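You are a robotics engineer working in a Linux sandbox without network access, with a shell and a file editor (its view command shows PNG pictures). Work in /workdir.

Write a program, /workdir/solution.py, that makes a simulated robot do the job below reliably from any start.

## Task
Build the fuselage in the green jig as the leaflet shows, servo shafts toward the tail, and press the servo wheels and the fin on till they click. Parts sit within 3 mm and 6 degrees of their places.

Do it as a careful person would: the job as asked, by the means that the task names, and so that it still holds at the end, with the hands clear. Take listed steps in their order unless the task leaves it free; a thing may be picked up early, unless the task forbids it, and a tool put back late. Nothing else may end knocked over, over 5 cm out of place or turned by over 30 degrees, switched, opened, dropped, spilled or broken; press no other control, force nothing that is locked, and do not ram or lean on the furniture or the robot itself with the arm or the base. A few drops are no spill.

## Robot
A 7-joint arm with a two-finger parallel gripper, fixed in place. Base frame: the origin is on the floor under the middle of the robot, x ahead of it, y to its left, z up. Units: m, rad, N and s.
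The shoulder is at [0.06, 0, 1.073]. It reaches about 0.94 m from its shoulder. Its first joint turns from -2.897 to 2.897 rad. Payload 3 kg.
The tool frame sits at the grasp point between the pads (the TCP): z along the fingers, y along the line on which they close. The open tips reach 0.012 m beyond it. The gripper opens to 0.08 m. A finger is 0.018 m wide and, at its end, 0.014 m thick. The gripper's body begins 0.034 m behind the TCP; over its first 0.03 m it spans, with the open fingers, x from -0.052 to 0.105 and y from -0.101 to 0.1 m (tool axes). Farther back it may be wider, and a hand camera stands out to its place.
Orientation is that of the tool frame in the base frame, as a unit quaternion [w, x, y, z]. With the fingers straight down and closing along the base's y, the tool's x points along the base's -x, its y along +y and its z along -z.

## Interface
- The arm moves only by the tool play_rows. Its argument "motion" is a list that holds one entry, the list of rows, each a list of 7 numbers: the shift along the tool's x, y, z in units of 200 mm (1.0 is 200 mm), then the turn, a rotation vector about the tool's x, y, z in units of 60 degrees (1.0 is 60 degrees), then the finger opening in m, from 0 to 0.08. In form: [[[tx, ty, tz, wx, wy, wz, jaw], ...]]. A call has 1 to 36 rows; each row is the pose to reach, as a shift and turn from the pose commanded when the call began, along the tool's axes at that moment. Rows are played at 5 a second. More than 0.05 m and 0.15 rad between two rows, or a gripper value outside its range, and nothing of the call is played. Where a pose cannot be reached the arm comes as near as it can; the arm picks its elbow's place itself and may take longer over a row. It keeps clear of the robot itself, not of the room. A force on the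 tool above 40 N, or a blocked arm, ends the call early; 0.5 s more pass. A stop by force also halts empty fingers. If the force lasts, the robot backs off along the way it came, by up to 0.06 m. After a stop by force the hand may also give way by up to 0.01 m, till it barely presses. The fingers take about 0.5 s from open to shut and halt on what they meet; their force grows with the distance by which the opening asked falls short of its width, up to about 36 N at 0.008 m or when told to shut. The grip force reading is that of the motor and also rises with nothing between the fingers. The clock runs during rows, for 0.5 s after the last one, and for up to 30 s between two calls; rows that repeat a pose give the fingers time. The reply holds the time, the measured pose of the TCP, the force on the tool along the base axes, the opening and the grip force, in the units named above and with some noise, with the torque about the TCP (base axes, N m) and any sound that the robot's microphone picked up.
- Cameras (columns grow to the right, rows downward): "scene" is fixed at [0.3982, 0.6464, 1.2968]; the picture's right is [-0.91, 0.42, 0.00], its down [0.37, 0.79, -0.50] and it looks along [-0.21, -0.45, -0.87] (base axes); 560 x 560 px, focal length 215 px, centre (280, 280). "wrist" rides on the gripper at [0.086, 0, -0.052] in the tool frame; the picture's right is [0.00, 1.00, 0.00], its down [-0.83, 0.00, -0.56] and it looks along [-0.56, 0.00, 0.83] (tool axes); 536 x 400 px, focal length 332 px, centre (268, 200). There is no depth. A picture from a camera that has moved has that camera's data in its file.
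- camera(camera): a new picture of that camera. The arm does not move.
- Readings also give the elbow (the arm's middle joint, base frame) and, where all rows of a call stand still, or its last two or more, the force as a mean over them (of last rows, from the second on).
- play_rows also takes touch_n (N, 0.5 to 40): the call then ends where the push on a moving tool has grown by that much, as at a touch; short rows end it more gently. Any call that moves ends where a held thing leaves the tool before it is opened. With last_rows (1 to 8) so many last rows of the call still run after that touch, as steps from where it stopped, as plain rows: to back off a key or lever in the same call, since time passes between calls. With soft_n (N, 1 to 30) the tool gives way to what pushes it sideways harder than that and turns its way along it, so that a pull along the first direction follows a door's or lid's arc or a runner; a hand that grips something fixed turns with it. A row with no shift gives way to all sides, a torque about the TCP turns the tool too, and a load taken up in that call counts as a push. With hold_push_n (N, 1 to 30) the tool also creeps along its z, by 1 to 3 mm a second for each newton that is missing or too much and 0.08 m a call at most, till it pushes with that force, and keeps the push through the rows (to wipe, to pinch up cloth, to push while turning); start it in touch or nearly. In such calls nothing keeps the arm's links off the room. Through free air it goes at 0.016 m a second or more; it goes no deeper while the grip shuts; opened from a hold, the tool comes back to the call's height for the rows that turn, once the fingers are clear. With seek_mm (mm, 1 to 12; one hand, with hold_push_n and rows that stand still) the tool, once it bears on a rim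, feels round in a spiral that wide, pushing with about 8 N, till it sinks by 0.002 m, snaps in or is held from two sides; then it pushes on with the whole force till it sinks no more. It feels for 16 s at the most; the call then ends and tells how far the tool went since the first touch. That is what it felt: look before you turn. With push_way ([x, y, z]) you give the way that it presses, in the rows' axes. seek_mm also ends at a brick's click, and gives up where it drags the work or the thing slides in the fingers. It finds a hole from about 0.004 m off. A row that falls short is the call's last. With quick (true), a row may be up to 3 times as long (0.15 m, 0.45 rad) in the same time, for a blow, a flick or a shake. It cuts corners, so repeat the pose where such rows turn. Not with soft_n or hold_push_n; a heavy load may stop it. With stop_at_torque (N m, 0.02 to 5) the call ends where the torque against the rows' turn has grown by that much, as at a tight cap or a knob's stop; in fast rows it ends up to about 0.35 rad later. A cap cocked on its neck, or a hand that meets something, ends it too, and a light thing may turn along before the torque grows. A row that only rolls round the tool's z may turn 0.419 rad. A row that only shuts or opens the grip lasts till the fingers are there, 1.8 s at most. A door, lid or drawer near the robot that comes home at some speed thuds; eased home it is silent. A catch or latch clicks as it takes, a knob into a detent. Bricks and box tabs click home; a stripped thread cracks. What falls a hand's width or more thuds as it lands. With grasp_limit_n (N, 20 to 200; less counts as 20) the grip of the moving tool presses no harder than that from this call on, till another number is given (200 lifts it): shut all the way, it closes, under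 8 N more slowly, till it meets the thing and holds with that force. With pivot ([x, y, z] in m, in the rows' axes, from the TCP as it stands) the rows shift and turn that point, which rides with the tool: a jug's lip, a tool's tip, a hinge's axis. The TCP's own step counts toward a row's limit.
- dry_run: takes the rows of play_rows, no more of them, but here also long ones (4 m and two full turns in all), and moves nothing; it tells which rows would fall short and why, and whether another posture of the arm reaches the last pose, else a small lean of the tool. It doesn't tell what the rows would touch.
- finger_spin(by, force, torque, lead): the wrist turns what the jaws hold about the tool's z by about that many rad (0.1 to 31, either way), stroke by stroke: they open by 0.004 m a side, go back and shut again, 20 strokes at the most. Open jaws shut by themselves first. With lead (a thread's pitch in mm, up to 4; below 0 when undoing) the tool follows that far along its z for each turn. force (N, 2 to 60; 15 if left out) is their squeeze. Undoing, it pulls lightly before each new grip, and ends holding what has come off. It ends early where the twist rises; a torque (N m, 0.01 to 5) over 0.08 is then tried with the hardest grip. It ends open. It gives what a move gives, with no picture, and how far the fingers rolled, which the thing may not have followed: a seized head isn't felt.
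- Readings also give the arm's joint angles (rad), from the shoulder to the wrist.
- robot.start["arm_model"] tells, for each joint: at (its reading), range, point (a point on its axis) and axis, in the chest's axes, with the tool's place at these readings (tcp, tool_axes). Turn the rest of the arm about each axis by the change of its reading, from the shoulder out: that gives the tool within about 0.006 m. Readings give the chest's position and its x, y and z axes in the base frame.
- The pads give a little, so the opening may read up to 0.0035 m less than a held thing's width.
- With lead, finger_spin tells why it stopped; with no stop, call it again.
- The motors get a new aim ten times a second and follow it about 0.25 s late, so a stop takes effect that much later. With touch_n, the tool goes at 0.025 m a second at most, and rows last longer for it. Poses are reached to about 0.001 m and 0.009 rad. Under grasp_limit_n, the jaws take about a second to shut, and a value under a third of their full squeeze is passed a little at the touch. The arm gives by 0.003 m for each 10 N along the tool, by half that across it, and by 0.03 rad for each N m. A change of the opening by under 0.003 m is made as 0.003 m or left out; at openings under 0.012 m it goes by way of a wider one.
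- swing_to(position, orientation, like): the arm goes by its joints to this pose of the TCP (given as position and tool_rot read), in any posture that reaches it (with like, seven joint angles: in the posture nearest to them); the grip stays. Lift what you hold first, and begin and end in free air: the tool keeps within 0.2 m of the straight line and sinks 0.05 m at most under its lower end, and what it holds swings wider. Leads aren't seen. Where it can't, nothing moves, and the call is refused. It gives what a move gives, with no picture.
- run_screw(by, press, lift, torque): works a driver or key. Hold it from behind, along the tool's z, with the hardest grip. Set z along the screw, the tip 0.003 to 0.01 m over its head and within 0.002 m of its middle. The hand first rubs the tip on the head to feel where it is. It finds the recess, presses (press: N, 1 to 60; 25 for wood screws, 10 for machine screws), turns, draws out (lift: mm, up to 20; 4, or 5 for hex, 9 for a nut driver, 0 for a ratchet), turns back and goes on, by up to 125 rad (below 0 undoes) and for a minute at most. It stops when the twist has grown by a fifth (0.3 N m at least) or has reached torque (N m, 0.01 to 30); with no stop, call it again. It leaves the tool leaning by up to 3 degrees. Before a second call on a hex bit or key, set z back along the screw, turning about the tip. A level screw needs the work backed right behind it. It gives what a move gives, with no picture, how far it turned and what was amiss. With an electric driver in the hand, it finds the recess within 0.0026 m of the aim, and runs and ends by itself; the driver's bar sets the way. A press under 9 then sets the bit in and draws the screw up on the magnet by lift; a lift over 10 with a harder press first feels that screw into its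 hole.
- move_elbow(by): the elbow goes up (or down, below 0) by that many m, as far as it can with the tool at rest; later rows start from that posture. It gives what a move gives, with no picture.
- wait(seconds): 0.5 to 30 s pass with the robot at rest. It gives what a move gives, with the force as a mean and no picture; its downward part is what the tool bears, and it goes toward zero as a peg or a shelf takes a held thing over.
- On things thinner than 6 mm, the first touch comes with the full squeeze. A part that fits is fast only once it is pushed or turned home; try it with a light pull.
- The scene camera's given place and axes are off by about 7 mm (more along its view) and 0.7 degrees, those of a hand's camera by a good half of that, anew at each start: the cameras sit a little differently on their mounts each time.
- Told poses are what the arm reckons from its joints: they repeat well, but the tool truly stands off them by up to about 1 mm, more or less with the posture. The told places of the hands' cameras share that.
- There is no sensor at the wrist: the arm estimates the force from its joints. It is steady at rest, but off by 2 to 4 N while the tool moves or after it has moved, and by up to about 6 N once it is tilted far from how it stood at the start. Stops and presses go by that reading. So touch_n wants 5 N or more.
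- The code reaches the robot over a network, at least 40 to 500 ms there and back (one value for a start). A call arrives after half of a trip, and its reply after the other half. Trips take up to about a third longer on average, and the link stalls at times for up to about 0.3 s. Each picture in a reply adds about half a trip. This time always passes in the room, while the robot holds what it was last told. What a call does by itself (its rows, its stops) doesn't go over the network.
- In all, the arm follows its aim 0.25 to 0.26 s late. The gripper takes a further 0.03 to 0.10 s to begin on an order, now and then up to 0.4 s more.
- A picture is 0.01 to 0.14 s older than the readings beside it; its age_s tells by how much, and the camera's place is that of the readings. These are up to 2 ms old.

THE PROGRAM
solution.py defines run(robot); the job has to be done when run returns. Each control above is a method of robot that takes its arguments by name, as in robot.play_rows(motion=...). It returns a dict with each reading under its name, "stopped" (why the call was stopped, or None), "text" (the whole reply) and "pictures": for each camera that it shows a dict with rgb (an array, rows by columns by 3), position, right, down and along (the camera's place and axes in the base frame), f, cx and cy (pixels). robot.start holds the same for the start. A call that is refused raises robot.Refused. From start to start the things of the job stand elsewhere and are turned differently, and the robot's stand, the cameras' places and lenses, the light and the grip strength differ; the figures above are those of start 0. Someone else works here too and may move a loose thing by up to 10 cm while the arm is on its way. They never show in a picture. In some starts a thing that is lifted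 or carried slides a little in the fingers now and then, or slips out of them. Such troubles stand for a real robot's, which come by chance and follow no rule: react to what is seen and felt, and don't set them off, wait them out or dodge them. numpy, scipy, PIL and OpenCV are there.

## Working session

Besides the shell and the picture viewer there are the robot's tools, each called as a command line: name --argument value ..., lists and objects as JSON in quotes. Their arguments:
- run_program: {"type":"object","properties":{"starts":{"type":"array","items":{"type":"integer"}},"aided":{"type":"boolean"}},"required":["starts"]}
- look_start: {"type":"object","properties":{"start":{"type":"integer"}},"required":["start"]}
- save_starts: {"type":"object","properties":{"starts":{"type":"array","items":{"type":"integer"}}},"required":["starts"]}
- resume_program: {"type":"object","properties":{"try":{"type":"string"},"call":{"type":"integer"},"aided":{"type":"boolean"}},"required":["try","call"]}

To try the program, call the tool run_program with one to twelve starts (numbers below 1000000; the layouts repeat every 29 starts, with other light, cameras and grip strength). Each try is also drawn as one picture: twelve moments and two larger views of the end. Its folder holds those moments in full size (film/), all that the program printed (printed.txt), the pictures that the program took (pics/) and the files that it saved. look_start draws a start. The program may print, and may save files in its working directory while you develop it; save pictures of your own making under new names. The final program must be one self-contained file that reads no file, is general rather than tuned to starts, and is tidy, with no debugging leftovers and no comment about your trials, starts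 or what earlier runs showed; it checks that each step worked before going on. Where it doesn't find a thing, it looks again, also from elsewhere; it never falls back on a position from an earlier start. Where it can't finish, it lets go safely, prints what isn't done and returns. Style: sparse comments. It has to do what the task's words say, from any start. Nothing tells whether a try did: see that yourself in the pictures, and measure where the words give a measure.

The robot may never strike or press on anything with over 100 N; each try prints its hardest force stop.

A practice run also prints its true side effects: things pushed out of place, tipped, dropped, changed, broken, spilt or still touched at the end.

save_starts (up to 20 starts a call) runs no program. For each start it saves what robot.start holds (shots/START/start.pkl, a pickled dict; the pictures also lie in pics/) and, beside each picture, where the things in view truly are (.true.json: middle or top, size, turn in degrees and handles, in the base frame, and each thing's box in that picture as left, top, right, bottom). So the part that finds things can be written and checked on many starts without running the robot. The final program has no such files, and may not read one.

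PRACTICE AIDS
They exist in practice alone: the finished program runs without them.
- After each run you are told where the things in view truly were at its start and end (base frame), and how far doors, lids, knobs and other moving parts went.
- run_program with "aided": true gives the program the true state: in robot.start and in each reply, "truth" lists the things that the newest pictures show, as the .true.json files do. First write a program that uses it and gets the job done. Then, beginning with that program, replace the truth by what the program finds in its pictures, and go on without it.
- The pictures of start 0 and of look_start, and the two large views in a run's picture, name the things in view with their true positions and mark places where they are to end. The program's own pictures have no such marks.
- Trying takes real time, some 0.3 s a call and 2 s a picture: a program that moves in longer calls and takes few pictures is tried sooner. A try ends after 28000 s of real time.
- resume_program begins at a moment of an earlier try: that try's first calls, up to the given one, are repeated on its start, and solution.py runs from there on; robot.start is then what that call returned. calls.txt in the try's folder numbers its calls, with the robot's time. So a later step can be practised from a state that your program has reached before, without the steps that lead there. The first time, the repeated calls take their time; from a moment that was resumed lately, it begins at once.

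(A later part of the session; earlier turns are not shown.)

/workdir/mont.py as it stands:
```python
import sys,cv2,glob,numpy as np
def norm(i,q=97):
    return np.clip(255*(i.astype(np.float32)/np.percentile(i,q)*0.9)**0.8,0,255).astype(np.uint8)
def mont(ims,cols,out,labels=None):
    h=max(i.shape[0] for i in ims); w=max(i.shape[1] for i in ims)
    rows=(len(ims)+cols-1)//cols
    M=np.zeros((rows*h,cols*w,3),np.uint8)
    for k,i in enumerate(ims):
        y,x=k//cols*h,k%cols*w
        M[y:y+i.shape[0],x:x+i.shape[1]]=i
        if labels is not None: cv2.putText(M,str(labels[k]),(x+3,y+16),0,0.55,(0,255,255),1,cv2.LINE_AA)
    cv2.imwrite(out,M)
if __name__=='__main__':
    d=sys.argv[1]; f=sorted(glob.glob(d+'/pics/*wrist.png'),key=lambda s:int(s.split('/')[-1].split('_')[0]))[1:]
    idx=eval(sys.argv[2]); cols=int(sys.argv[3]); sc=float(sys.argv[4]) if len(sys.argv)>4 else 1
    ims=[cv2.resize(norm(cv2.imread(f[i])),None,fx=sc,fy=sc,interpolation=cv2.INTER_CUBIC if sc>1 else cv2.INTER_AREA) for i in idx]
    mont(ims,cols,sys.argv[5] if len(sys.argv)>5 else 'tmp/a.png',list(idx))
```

View /workdir/tmp/a.png

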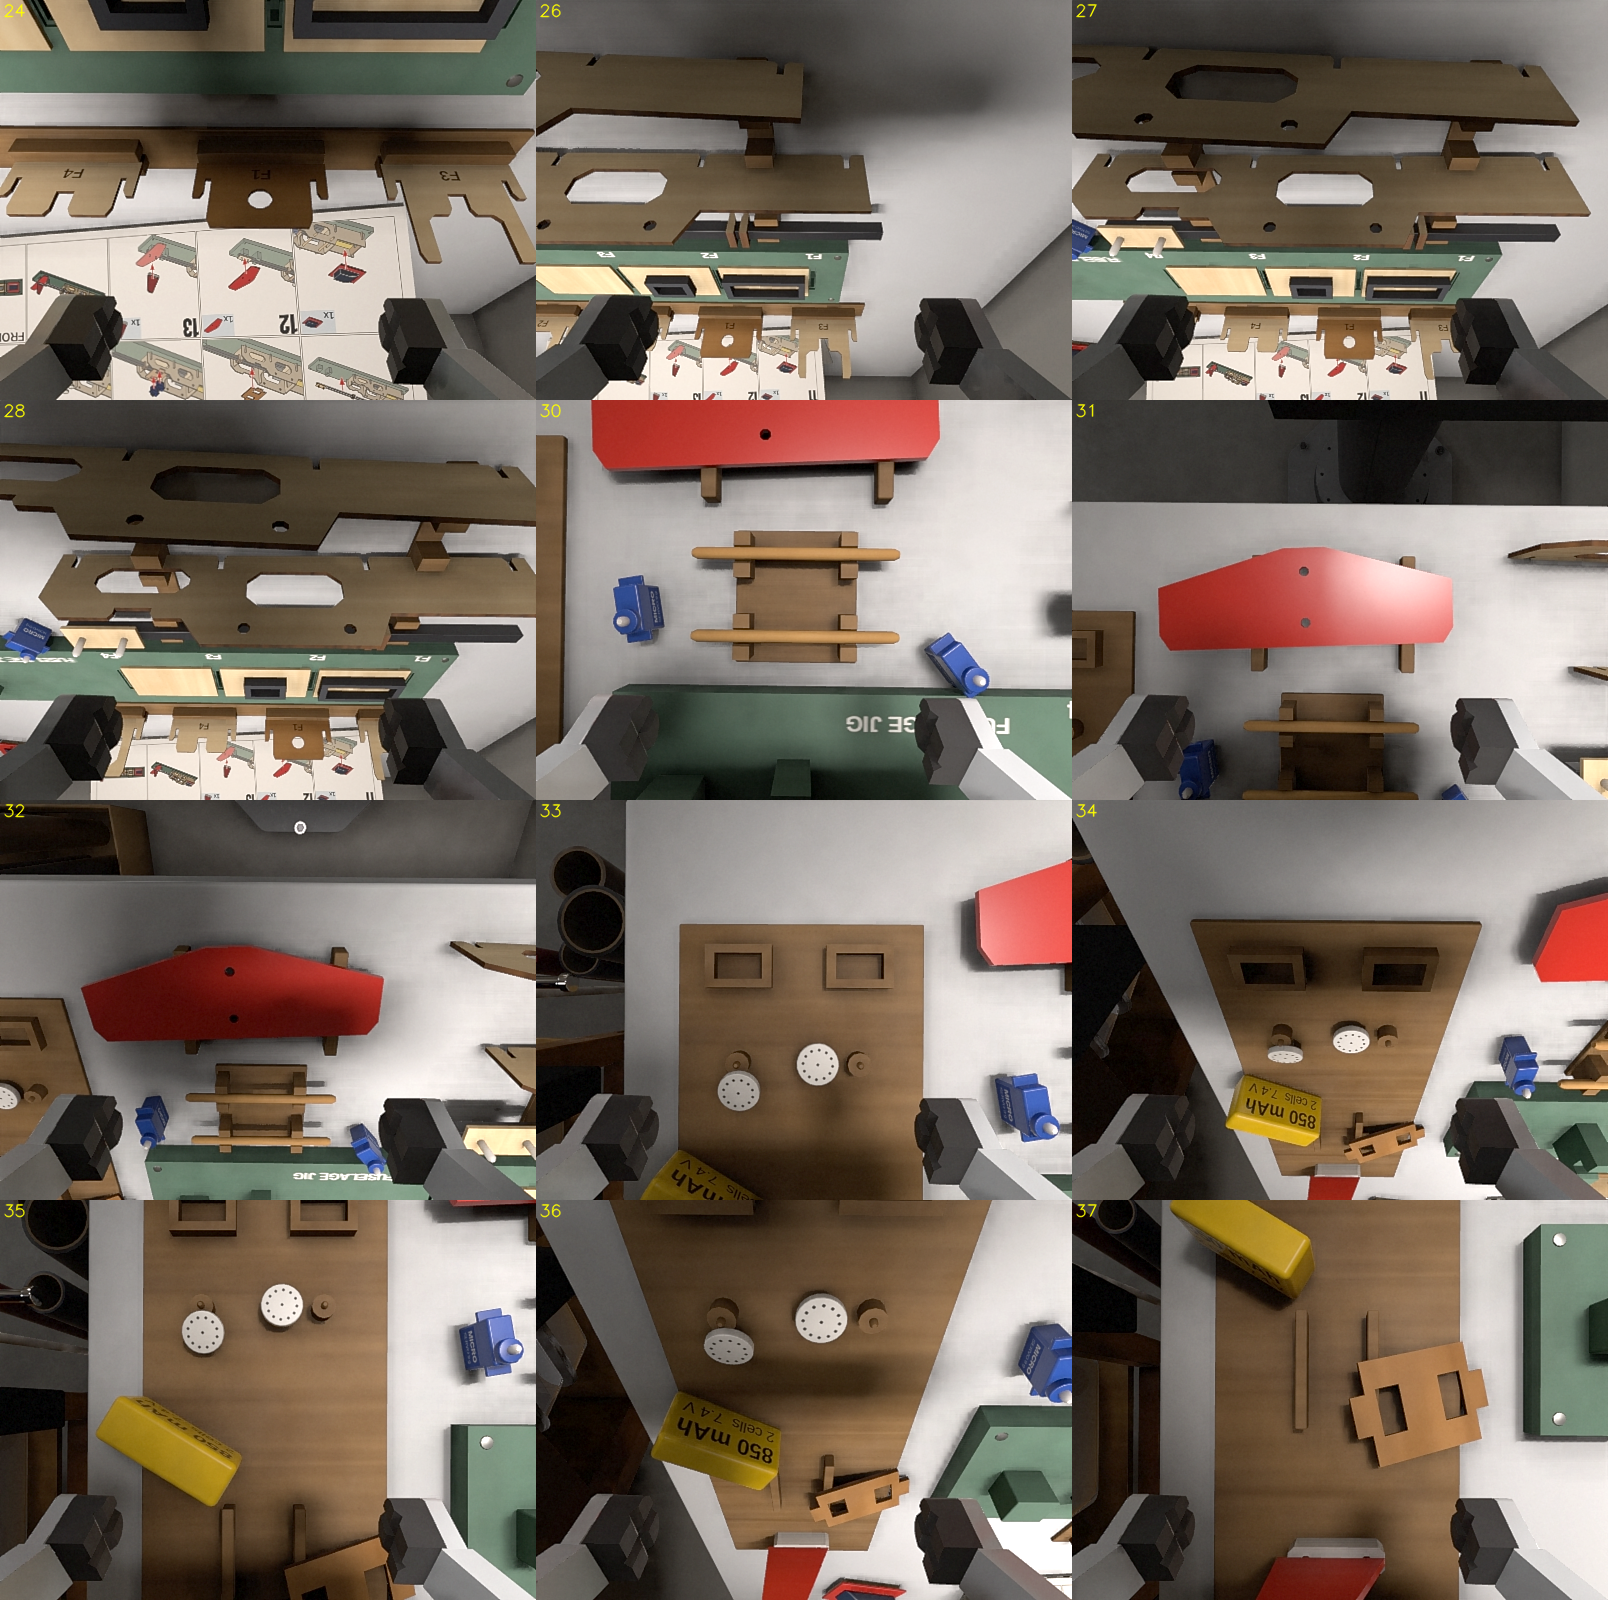

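View /workdir/tmp/b.png

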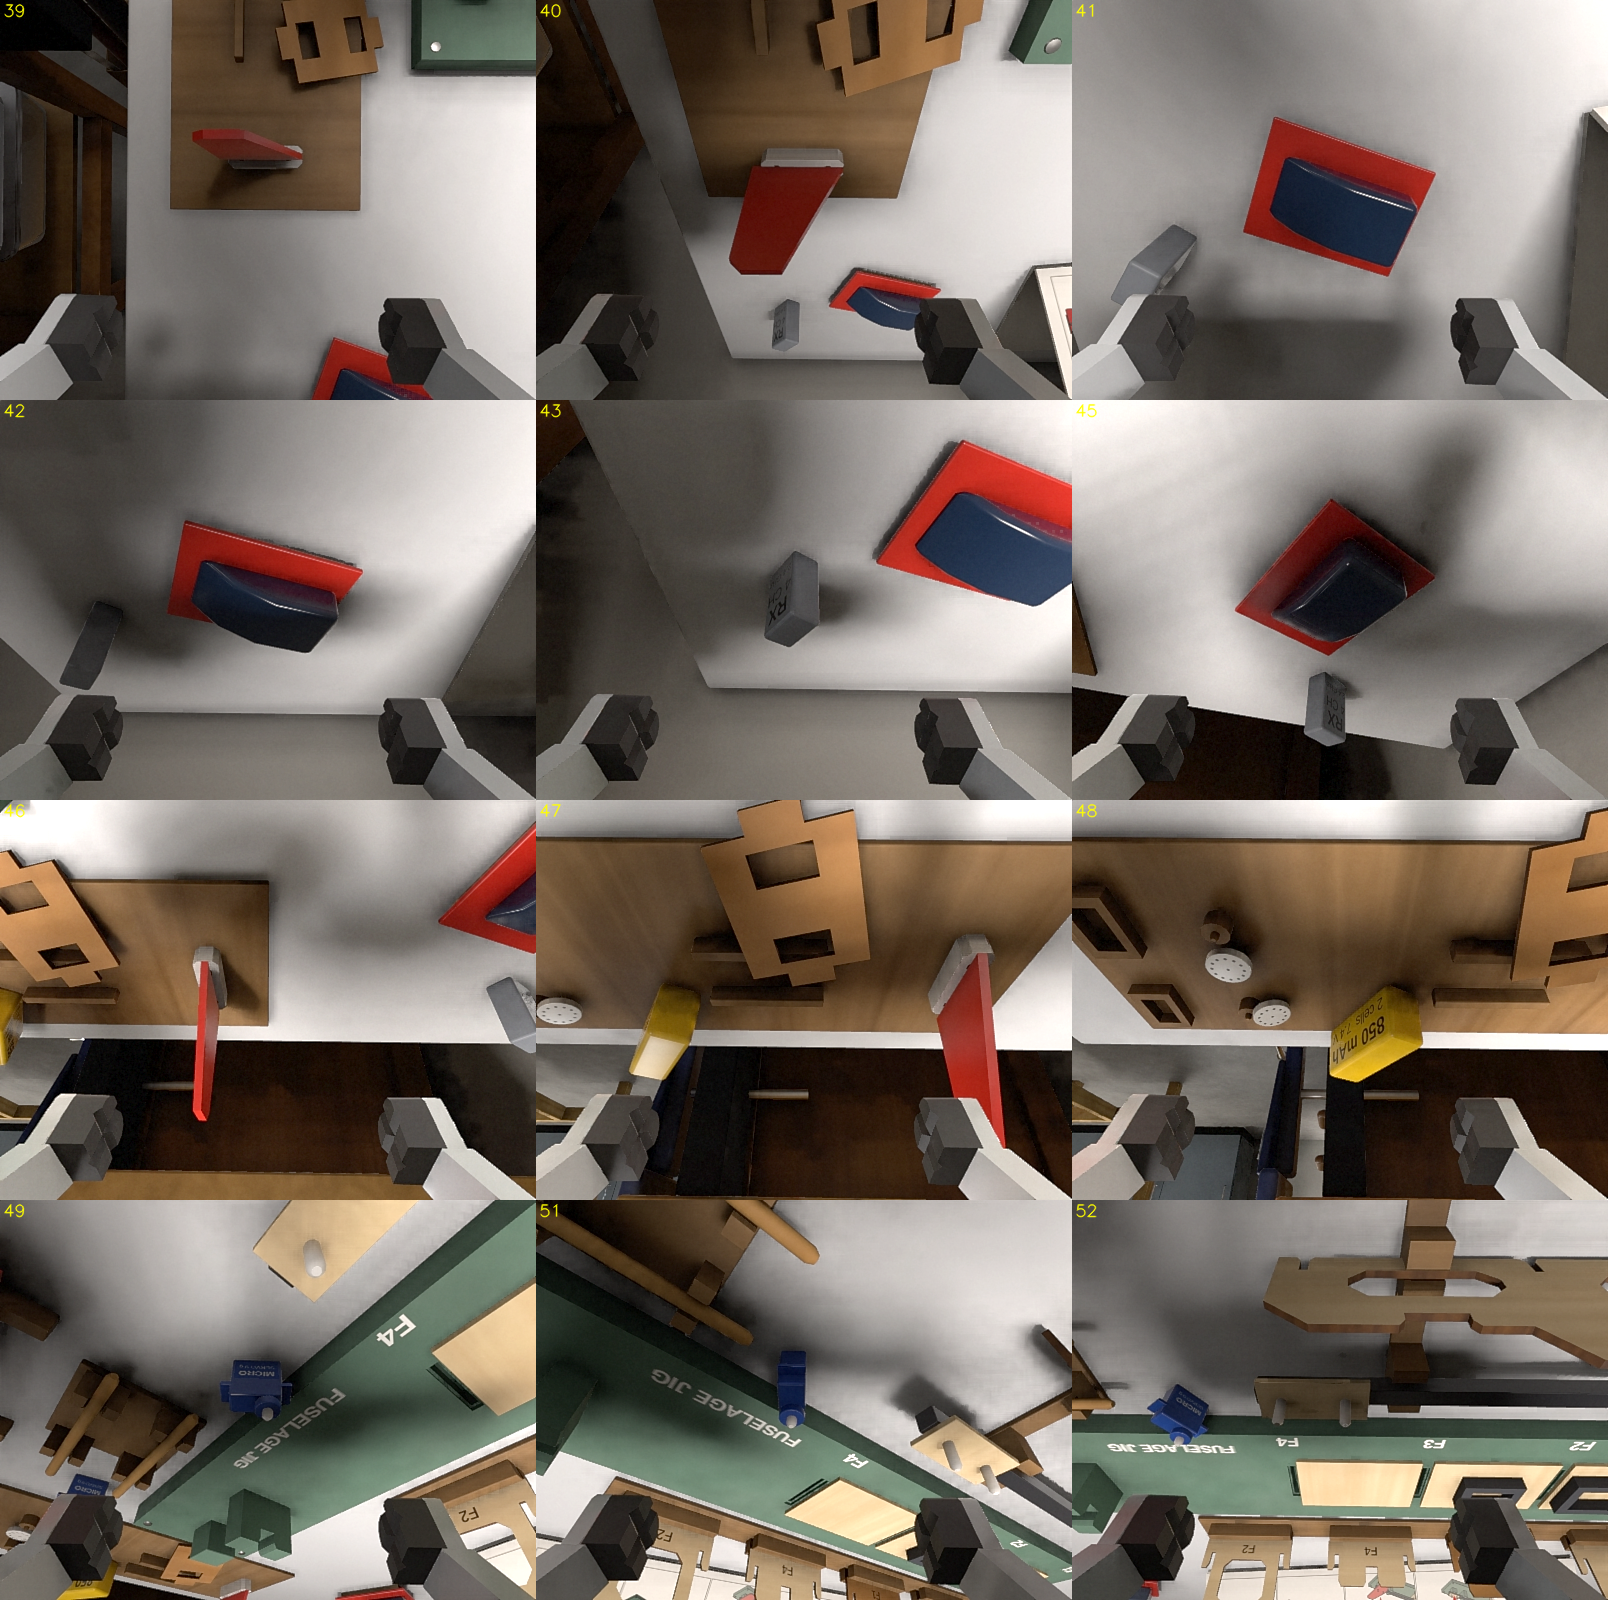

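```bash
cd /workdir; cat > ba.py <<'E'
import sys,pickle,cv2,numpy as np,itertools
from scipy.optimize import least_squares
from scipy.sparse import lil_matrix
from scipy.spatial.transform import Rotation as Rot
def load(paths):
    V=[]
    for p in paths:
        for o,c in pickle.load(open(p+'/log.pkl','rb')):
            w=c['pictures']['wrist']
            R=np.array([w['right'],w['down'],w['along']]).T
            U,_,Vt=np.linalg.svd(R); R=U@Vt
            V.append(dict(rgb=w['rgb'],p=np.array(w['position']),R=R,f=w['f'],cx=w['cx'],cy=w['cy'],q=o['joint angles']))
    return V
def tracks(V):
    sift=cv2.SIFT_create(1500,contrastThreshold=0.015)
    mask=np.full((400,536),255,np.uint8); mask[285:,:135]=0; mask[285:,370:]=0
    for v in V:
        g=cv2.cvtColor(v['rgb'],cv2.COLOR_RGB2GRAY); g=cv2.createCLAHE(2,(4,4)).apply(g)
        g=cv2.resize(g,None,fx=2,fy=2,interpolation=cv2.INTER_CUBIC)
        k,d=sift.detectAndCompute(g,cv2.resize(mask,None,fx=2,fy=2))
        v['k']=(np.array([x.pt for x in k])-0.25+0.5)/2; v['d']=d
    par={}
    def find(a):
        while par.setdefault(a,a)!=a: a=par[a]
        return a
    bf=cv2.BFMatcher()
    def rays(v,k):
        r=np.c_[(k-[v['cx'],v['cy']])/v['f'],np.ones(len(k))]@v['R'].T
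        return r/np.linalg.norm(r,axis=1)[:,None]
    for i,j in itertools.combinations(range(len(V)),2):
        a,b=V[i],V[j]
        bl=np.linalg.norm(a['p']-b['p'])
        if bl>0.35 or bl<0.01: continue
        m=[x for x,y in bf.knnMatch(a['d'],b['d'],k=2) if x.distance<0.7*y.distance]
        if len(m)<5: continue
        ia=np.array([x.queryIdx for x in m]); ib=np.array([x.trainIdx for x in m])
        ra,rb=rays(a,a['k'][ia]),rays(b,b['k'][ib])
        n=np.cross(ra,rb); nn=np.linalg.norm(n,axis=1)
        d=b['p']-a['p']; gap=np.abs(n@d)/nn; s=np.einsum('ij,ij->i',np.cross(d,rb),n)/nn**2
        X=a['p']+ra*s[:,None]
        for u,w in zip(ia[(ok:=(gap<0.005)&(s>0.08)&(X[:,2]>0.72)&(nn>0.1))],ib[ok]): par[find((i,u))]=find((j,w))
    T={}
    for a in list(par): T.setdefault(find(a),[]).append(a)
    T=[t for t in T.values() if len(t)==len(set(x[0] for x in t)) and len(t)>=3]
    X=[]
    for t in T:
        A=np.zeros((3,3));B=np.zeros(3)
        for i,k in t:
            r=rays(V[i],V[i]['k'][k:k+1])[0]; M=np.eye(3)-np.outer(r,r); A+=M;B+=M@V[i]['p']
        X.append(np.linalg.solve(A,B))
    return T,np.array(X)
def run(V,T,X,free_k=True,sp=0.0005,sr=0.001):
    vi=np.array([i for t in T for i,k in t]); pi=np.array([n for n,t in enumerate(T) for _ in t]); uv=np.array([V[i]['k'][k] for t in T for i,k in t])
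    P=np.array([v['p'] for v in V]);R=np.array([v['R'] for v in V]);nv=len(V)
    def cams(x):
        d=x[10:10+6*nv].reshape(nv,6)
        Rc=Rot.from_rotvec(d[:,3:]*sr).as_matrix()@R@Rot.from_rotvec(x[3:6]*0.01).as_matrix()
        return P+R@(x[:3]*0.001)+d[:,:3]*sp,Rc
    def res(x):
        p,Rc=cams(x); Y=x[10+6*nv:].reshape(-1,3)*0.001
        c=np.einsum('nji,nj->ni',Rc[vi],Y[pi]-p[vi]); n=c[:,:2]/c[:,2:]
        r2=(n**2).sum(1,keepdims=True)
        e=n*(1+x[7]*0.01*r2)*(V[0]['f']+x[6])+[268+x[8],200+x[9]]-uv
        return np.r_[e.ravel()/0.4,x[10:10+6*nv],x[6:10]*(0.001 if free_k else 100)]
    x=np.r_[np.zeros(10+6*nv),X.ravel()*1000]
    S=lil_matrix((2*len(vi)+6*nv+4,len(x)),dtype=int)
    for n,(i,j) in enumerate(zip(vi,pi)):
        S[2*n:2*n+2,:10]=1;S[2*n:2*n+2,10+6*i:16+6*i]=1;S[2*n:2*n+2,10+6*nv+3*j:13+6*nv+3*j]=1
    for k in range(6*nv):S[2*len(vi)+k,10+k]=1
    for k in range(4):S[2*len(vi)+6*nv+k,6+k]=1
    from scipy.optimize._numdiff import approx_derivative,group_columns
    from scipy.sparse import diags,identity
    from scipy.sparse.linalg import spsolve
    S=S.tocsr(); g=group_columns(S)
    for it in range(25):
        r=res(x); J=approx_derivative(res,x,sparsity=(S,g))
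        e=np.linalg.norm(r[:2*len(vi)].reshape(-1,2),axis=1); c=max(1.5,10*0.7**it)
        w=np.r_[np.repeat(1/(1+(e/c)**2),2),np.ones(6*nv+4)]
        H=(J.T@diags(w)@J+1e-6*identity(len(x))).tocsc()
        x-=spsolve(H,J.T@(w*r))
    e=np.linalg.norm(res(x)[:2*len(vi)].reshape(-1,2),axis=1)*0.4
    print('obs',len(vi),'median px',np.median(e),'he',x[:3].round(2),np.degrees(x[3:6]*0.01).round(3),'df,k1,dc',x[6:10].round(3))
    d=x[10:10+6*nv].reshape(nv,6); print('pose dev',(d[:,:3]*sp*1000).std(0).round(2),(d[:,3:]*sr*1000).std(0).round(2))
    return x,cams(x)
if __name__=='__main__':
    V=load(sys.argv[1:]); T,X=tracks(V); print(len(T))
    run(V,T,X,True); x,(p,R)=run(V,T,X,False)
    for v,a,b in zip(V,p,R):
        v['p0'],v['R0']=v['p'],v['R']; v['p']=a; v['R']=b; del v['k'],v['d']
    pickle.dump(V,open(sys.argv[1]+'/cams.pkl','wb'))
E
time python3 ba.py runs/006_start23
```

```text
750
obs 3340 median px 0.1504272121753913 he [5.71 2.41 0.06] [ 0.125 -0.291 -0.558] df,k1,dc [ 0.703 -0.015 -0.137  0.105]
pose dev [0.17 0.15 0.17] [0.23 0.21 0.22]
obs 3340 median px 0.15035308148207266 he [5.73 2.49 0.43] [ 0.164 -0.278 -0.557] df,k1,dc [ 0.  0. -0. -0.]
pose dev [0.19 0.16 0.18] [0.24 0.23 0.22]
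real	0m31.094s
user	0m38.909s
sys	0m1.509s
```

```bash
cd /workdir; cat > meas.py <<'E'
import pickle,cv2,numpy as np
from scipy.spatial.transform import Rotation as Rot
from mont import mont,norm
def loadV(path='runs/006_start23',O=(0.61,0.179,0.74),yaw=-90):
    V=pickle.load(open(path+'/cams.pkl','rb')); R=Rot.from_euler('z',yaw,degrees=True).as_matrix()
    for v in V: v['p']=R.T@(v['p']-O)*1000; v['R']=R.T@v['R']
    return V
def proj(v,X):
    c=(np.asarray(X,float)-v['p'])@v['R']; return c[...,:2]/c[...,2:]*v['f']+[v['cx']-.5,v['cy']-.5]
def ortho(v,o,u,w,ur,wr,s=8,grid=10,gam=0.7):
    us=np.arange(ur[0],ur[1],1/s)+.5/s; ws=np.arange(wr[1],wr[0],-1/s)-.5/s
    X=np.array(o,float)+us[None,:,None]*np.array(u,float)+ws[:,None,None]*np.array(w,float)
    m=proj(v,X).astype(np.float32)
    im=cv2.remap(v['rgb'][...,::-1].copy(),m[...,0],m[...,1],cv2.INTER_CUBIC)
    im=np.clip(255*(im/max(np.percentile(im,99),1))**gam,0,255).astype(np.uint8)
    if grid:
        ov=im.copy()
        for a in range(int(np.ceil(ur[0]/grid))*grid,int(ur[1]),grid):
            x=int((a-ur[0])*s); cv2.line(ov,(x,0),(x,im.shape[0]),(255,255,0),1)
        for a in range(int(np.ceil(wr[0]/grid))*grid,int(wr[1]),grid):
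            y=int((wr[1]-a)*s); cv2.line(ov,(0,y),(im.shape[1],y),(255,255,0),1)
        im=cv2.addWeighted(im,.65,ov,.35,0)
        for a in range(int(np.ceil(ur[0]/grid))*grid,int(ur[1]),grid):
            cv2.putText(im,str(a),(int((a-ur[0])*s)+1,im.shape[0]-3),0,.38,(255,0,255),1,cv2.LINE_AA)
        for a in range(int(np.ceil(wr[0]/grid))*grid,int(wr[1]),grid):
            cv2.putText(im,str(a),(1,int((wr[1]-a)*s)-2),0,.38,(255,0,255),1,cv2.LINE_AA)
    return im
def tri(V,obs):
    A=np.zeros((3,3));B=np.zeros(3)
    for i,u,w in obs:
        v=V[i]; r=v['R']@np.array([(u+.5-v['cx'])/v['f'],(w+.5-v['cy'])/v['f'],1]); r/=np.linalg.norm(r)
        M=np.eye(3)-np.outer(r,r);A+=M;B+=M@v['p']
    return np.linalg.solve(A,B).round(1)
def height(V,ids,xr,yr,zs,mask=None):
    out=[]
    for z in zs:
        I=[cv2.cvtColor(ortho(V[i],(0,0,z),(1,0,0),(0,1,0),xr,yr,3,0),cv2.COLOR_BGR2GRAY).astype(np.float32) for i in ids]
        I=[cv2.GaussianBlur(i,(0,0),1)-cv2.GaussianBlur(i,(0,0),4) for i in I]; I=[(i/i.std()).ravel() for i in I]
        out.append(np.corrcoef(I).mean())
    k=int(np.argmax(out)); return round(float(zs[k]),2),round(float(out[k]),2)
E
cat > tmp/t.py <<'E'
import sys; sys.path.insert(0,'.')
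from meas import *
V=loadV()
print('jig top',height(V,[4,5,12,1],(120,200),(-142,-126),np.arange(5,20,.1)))
print('jig top F2',height(V,[7,8,9,10],(-90,-70),(-143,-132),np.arange(5,20,.1)))
a=ortho(V[7],(0,0,12),(1,0,0),(0,1,0),(-195,10),(-155,-45),8)
b=ortho(V[5],(0,0,12),(1,0,0),(0,1,0),(10,215),(-155,-45),8)
mont([a,b],1,'tmp/a.png')
E
python3 tmp/t.py
```

```text
jig top (17.0, 0.94)
jig top F2 (19.4, 0.97)
```

View /workdir/tmp/a.png

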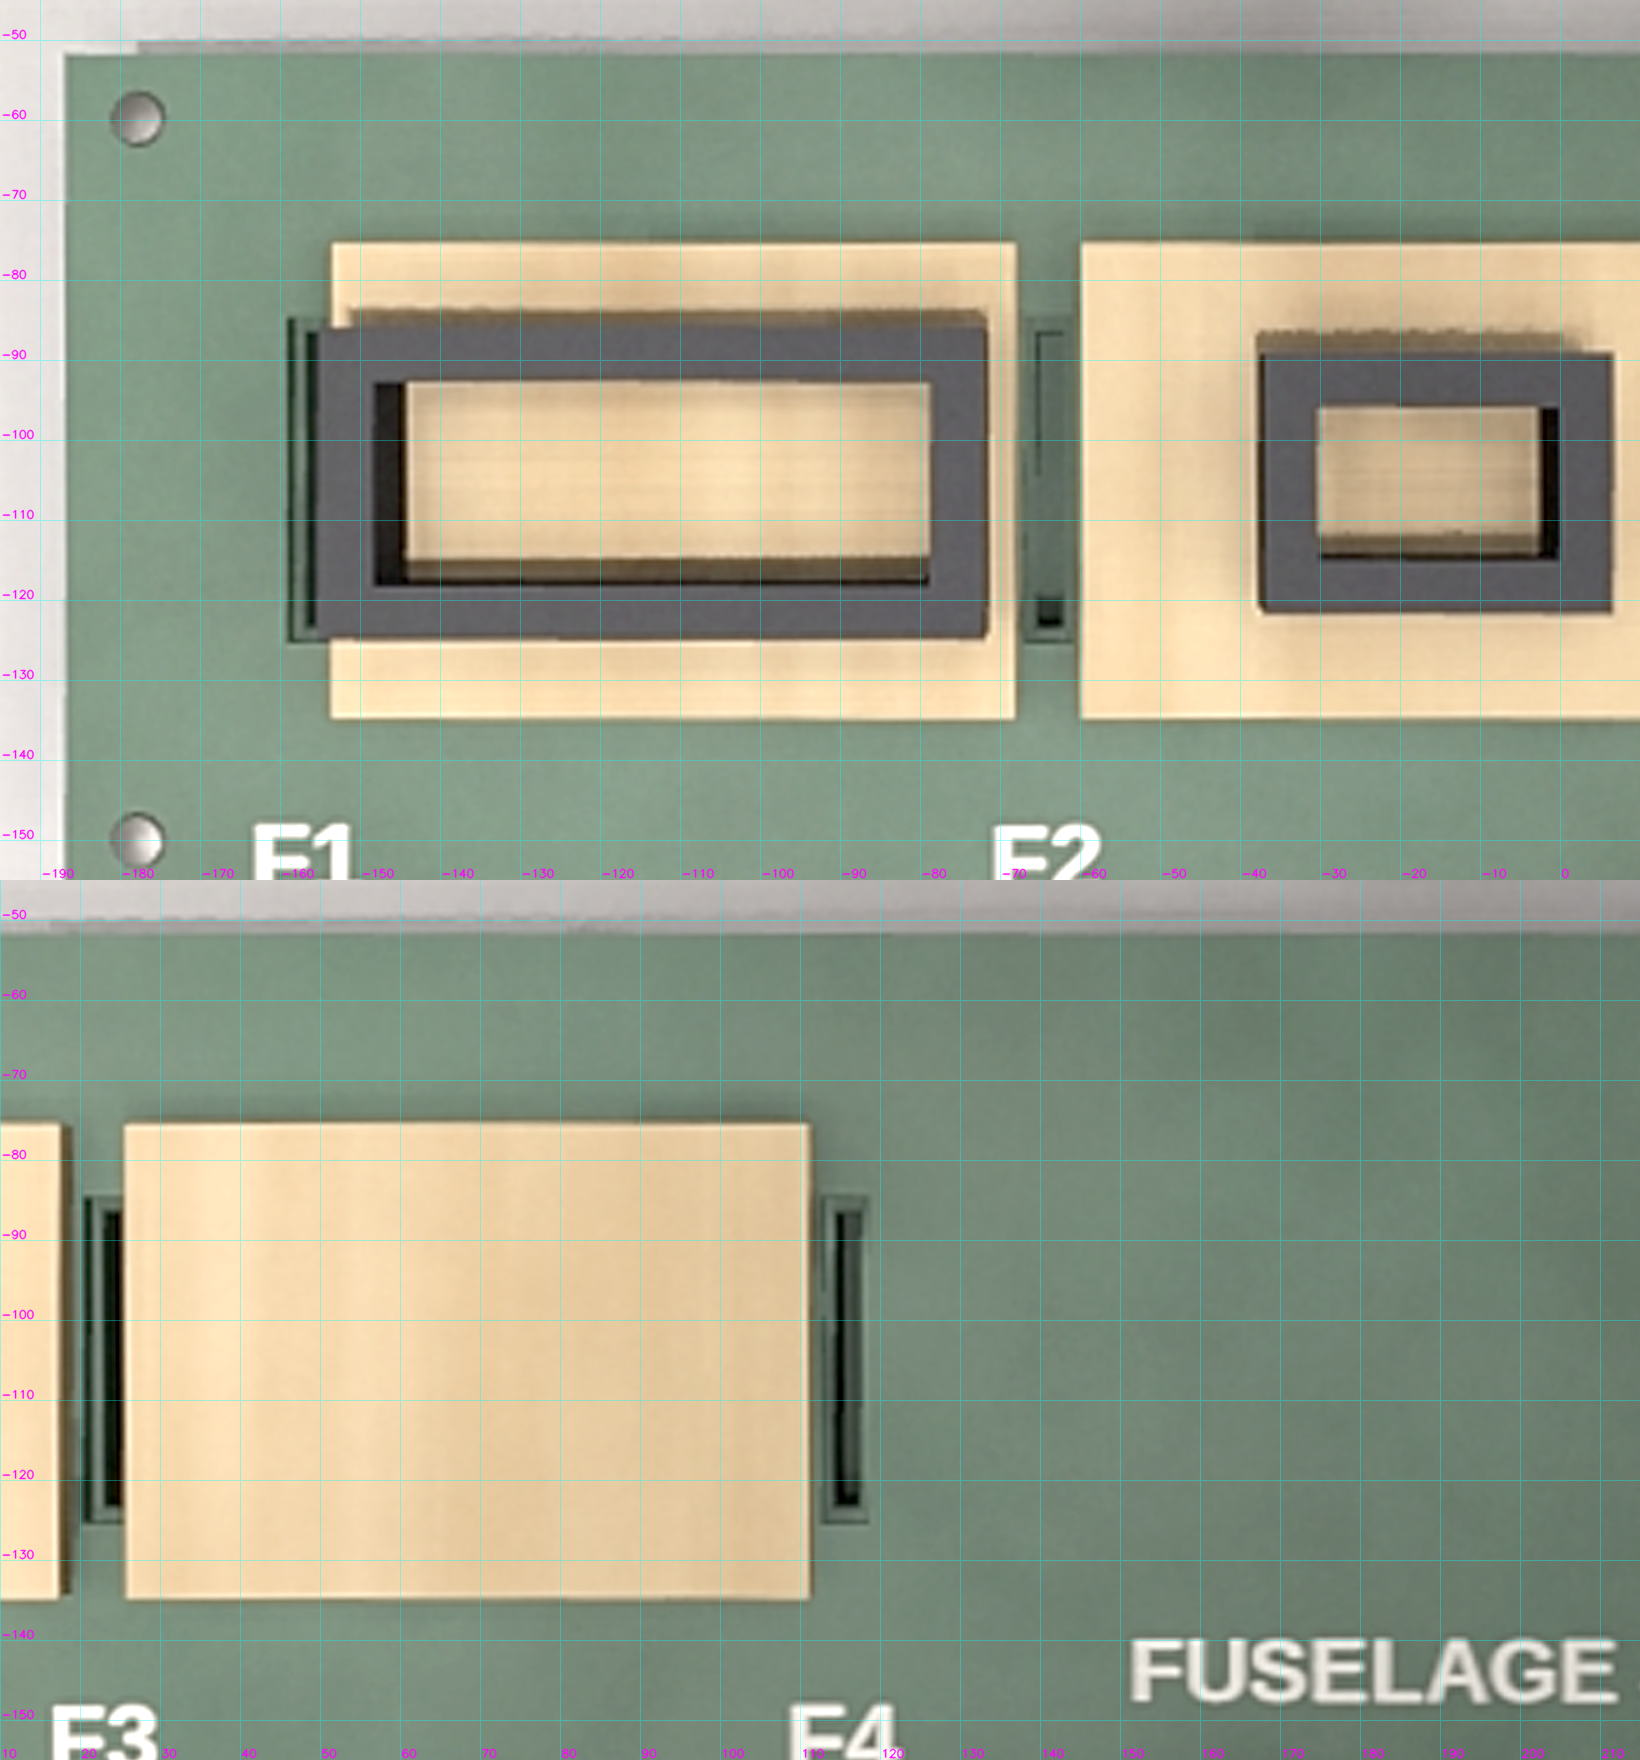

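```bash
cd /workdir; cat > tmp/t.py <<'E'
import sys; sys.path.insert(0,'.')
from meas import *
V=loadV()
z=np.arange(-3,45,.1)
print('board',height(V,[33,34,35],(415,500),(-240,-225),z))
print('board',height(V,[35,36,48],(410,470),(-190,-170),z))
print('jig top',height(V,[4,5,1],(150,220),(-150,-138),z),height(V,[4,12],(150,220),(-150,-138),z),height(V,[4,49],(150,220),(-150,-138),z))
print('jig top F2',height(V,[7,8],(-75,-55),(-157,-145),z),height(V,[7,9,10],(-75,-55),(-157,-145),z))
print('floor',height(V,[5,6],(30,105),(-130,-80),z))
a=[ortho(V[i],(0,0,0),(1,0,0),(0,0,1),(x-45,x+45),(-2,85),9) for i,x in((22,168),(23,56),(24,-56),(25,-168))]
for k,(i,x) in enumerate(((22,168),(23,56),(24,-56),(25,-168))):
    a[k]=ortho(V[i],(x,-1.5,0),(1,0,0),(0,0,1),(-45,45),(0,85),9)
mont(a,2,'tmp/a.png')
E
python3 tmp/t.py
```

```text
board (13.6, 0.75)
board (5.4, 0.43)
jig top (17.0, 0.94) (17.0, 1.0) (17.0, 0.99)
jig top F2 (16.9, 1.0) (16.9, 0.99)
floor (20.0, 0.98)
```

View /workdir/tmp/a.png

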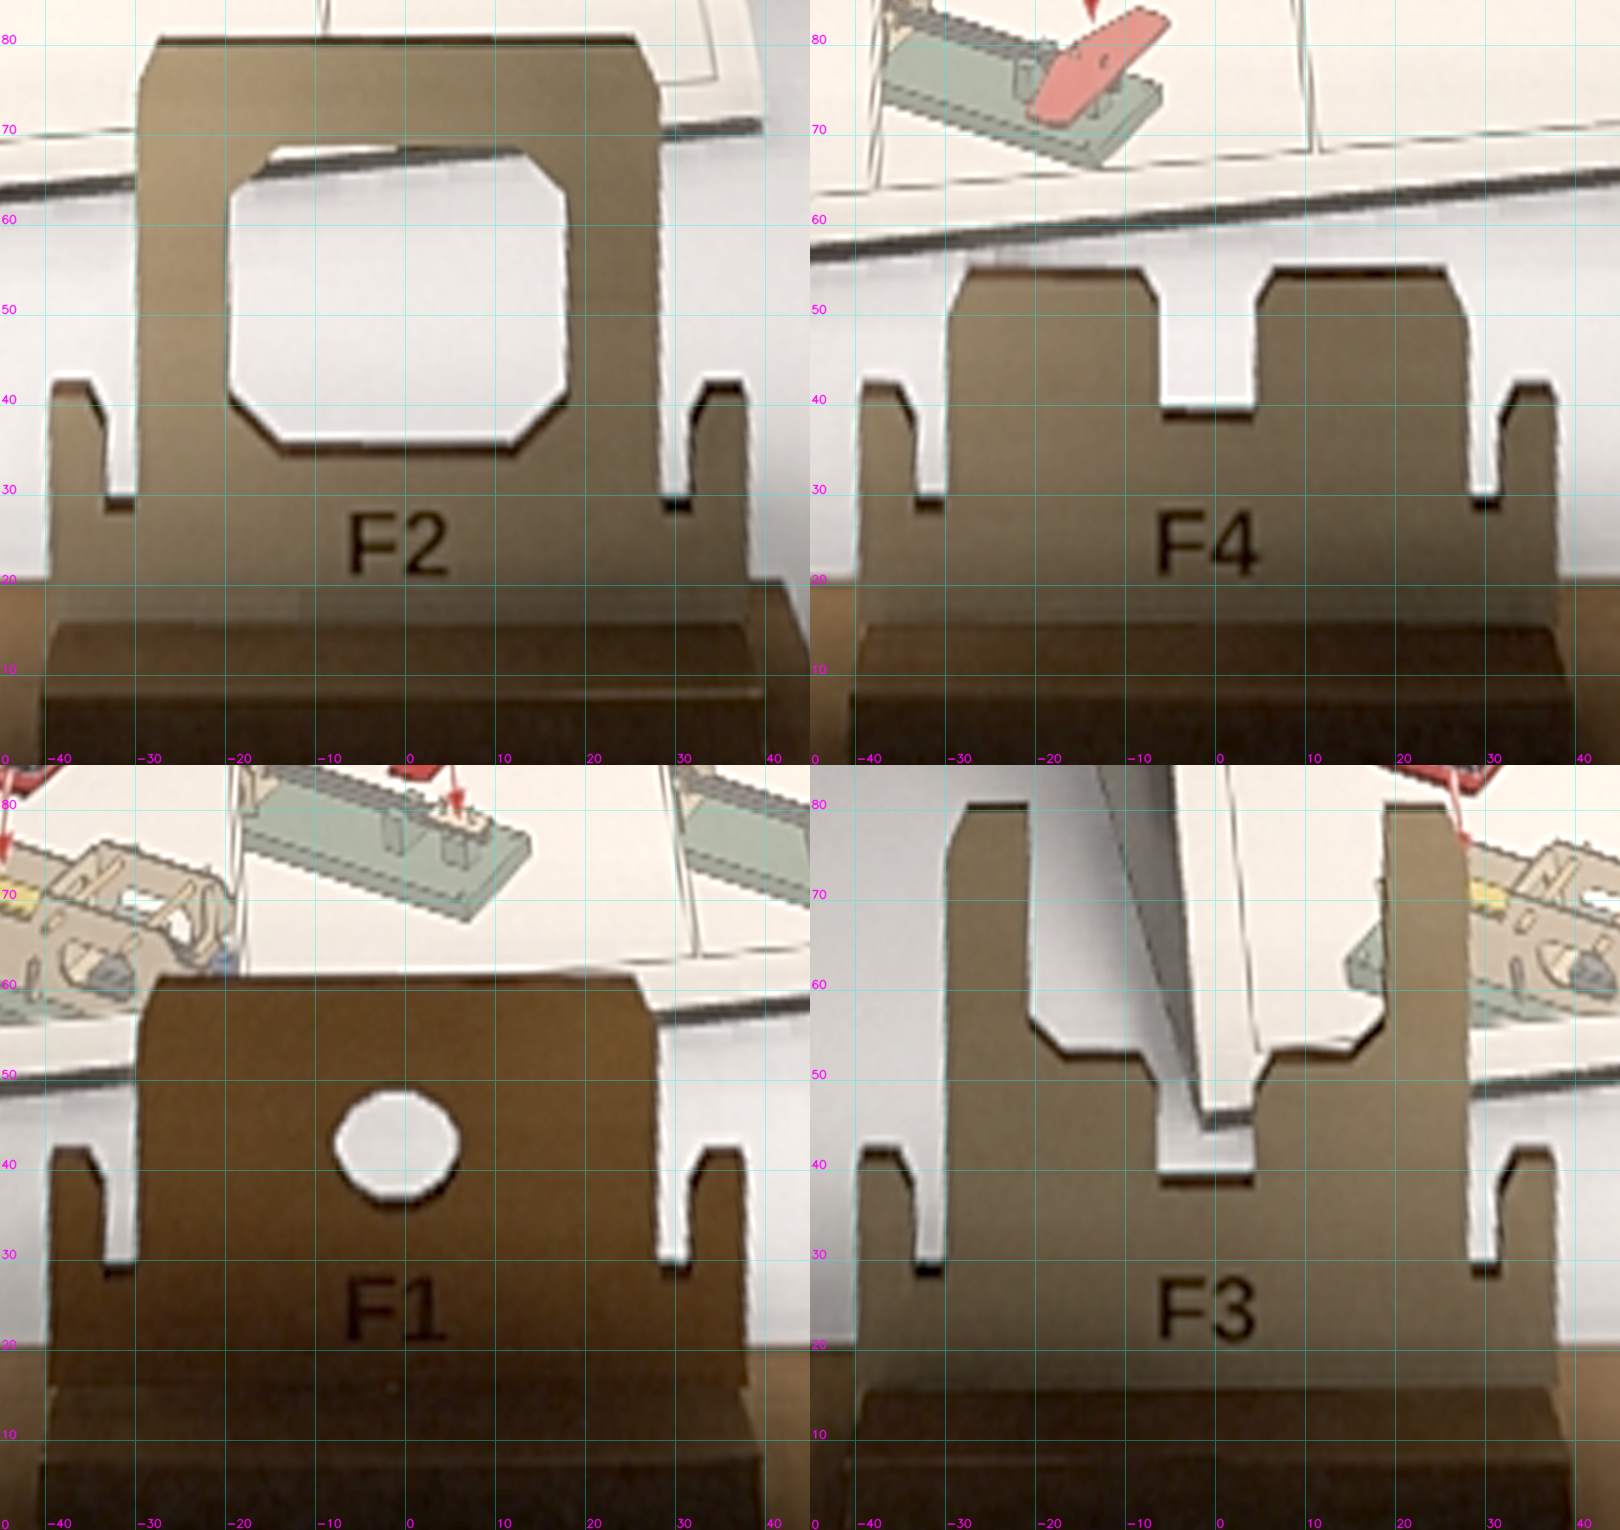

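```bash
cd /workdir; cat > tmp/t.py <<'E'
import sys; sys.path.insert(0,'.')
from meas import *
V=loadV()
a=ortho(V[27],(-37,-259.5,7),(1,0,0),(0,0,1),(-150,10),(-5,72),10)
b=ortho(V[52],(-37,-259.5,7),(1,0,0),(0,0,1),(-10,150),(-5,72),10)
mont([a,b],1,'tmp/a.png')
a=ortho(V[31],(273,-300,17),(1,0,0),(0,1,0),(-95,95),(-40,40),8)
b=ortho(V[4],(0,-105,17),(1,0,0),(0,1,0),(180,370),(-55,55),8)
mont([a,b],1,'tmp/b.png')
E
python3 tmp/t.py
```

```text
(no output)
```

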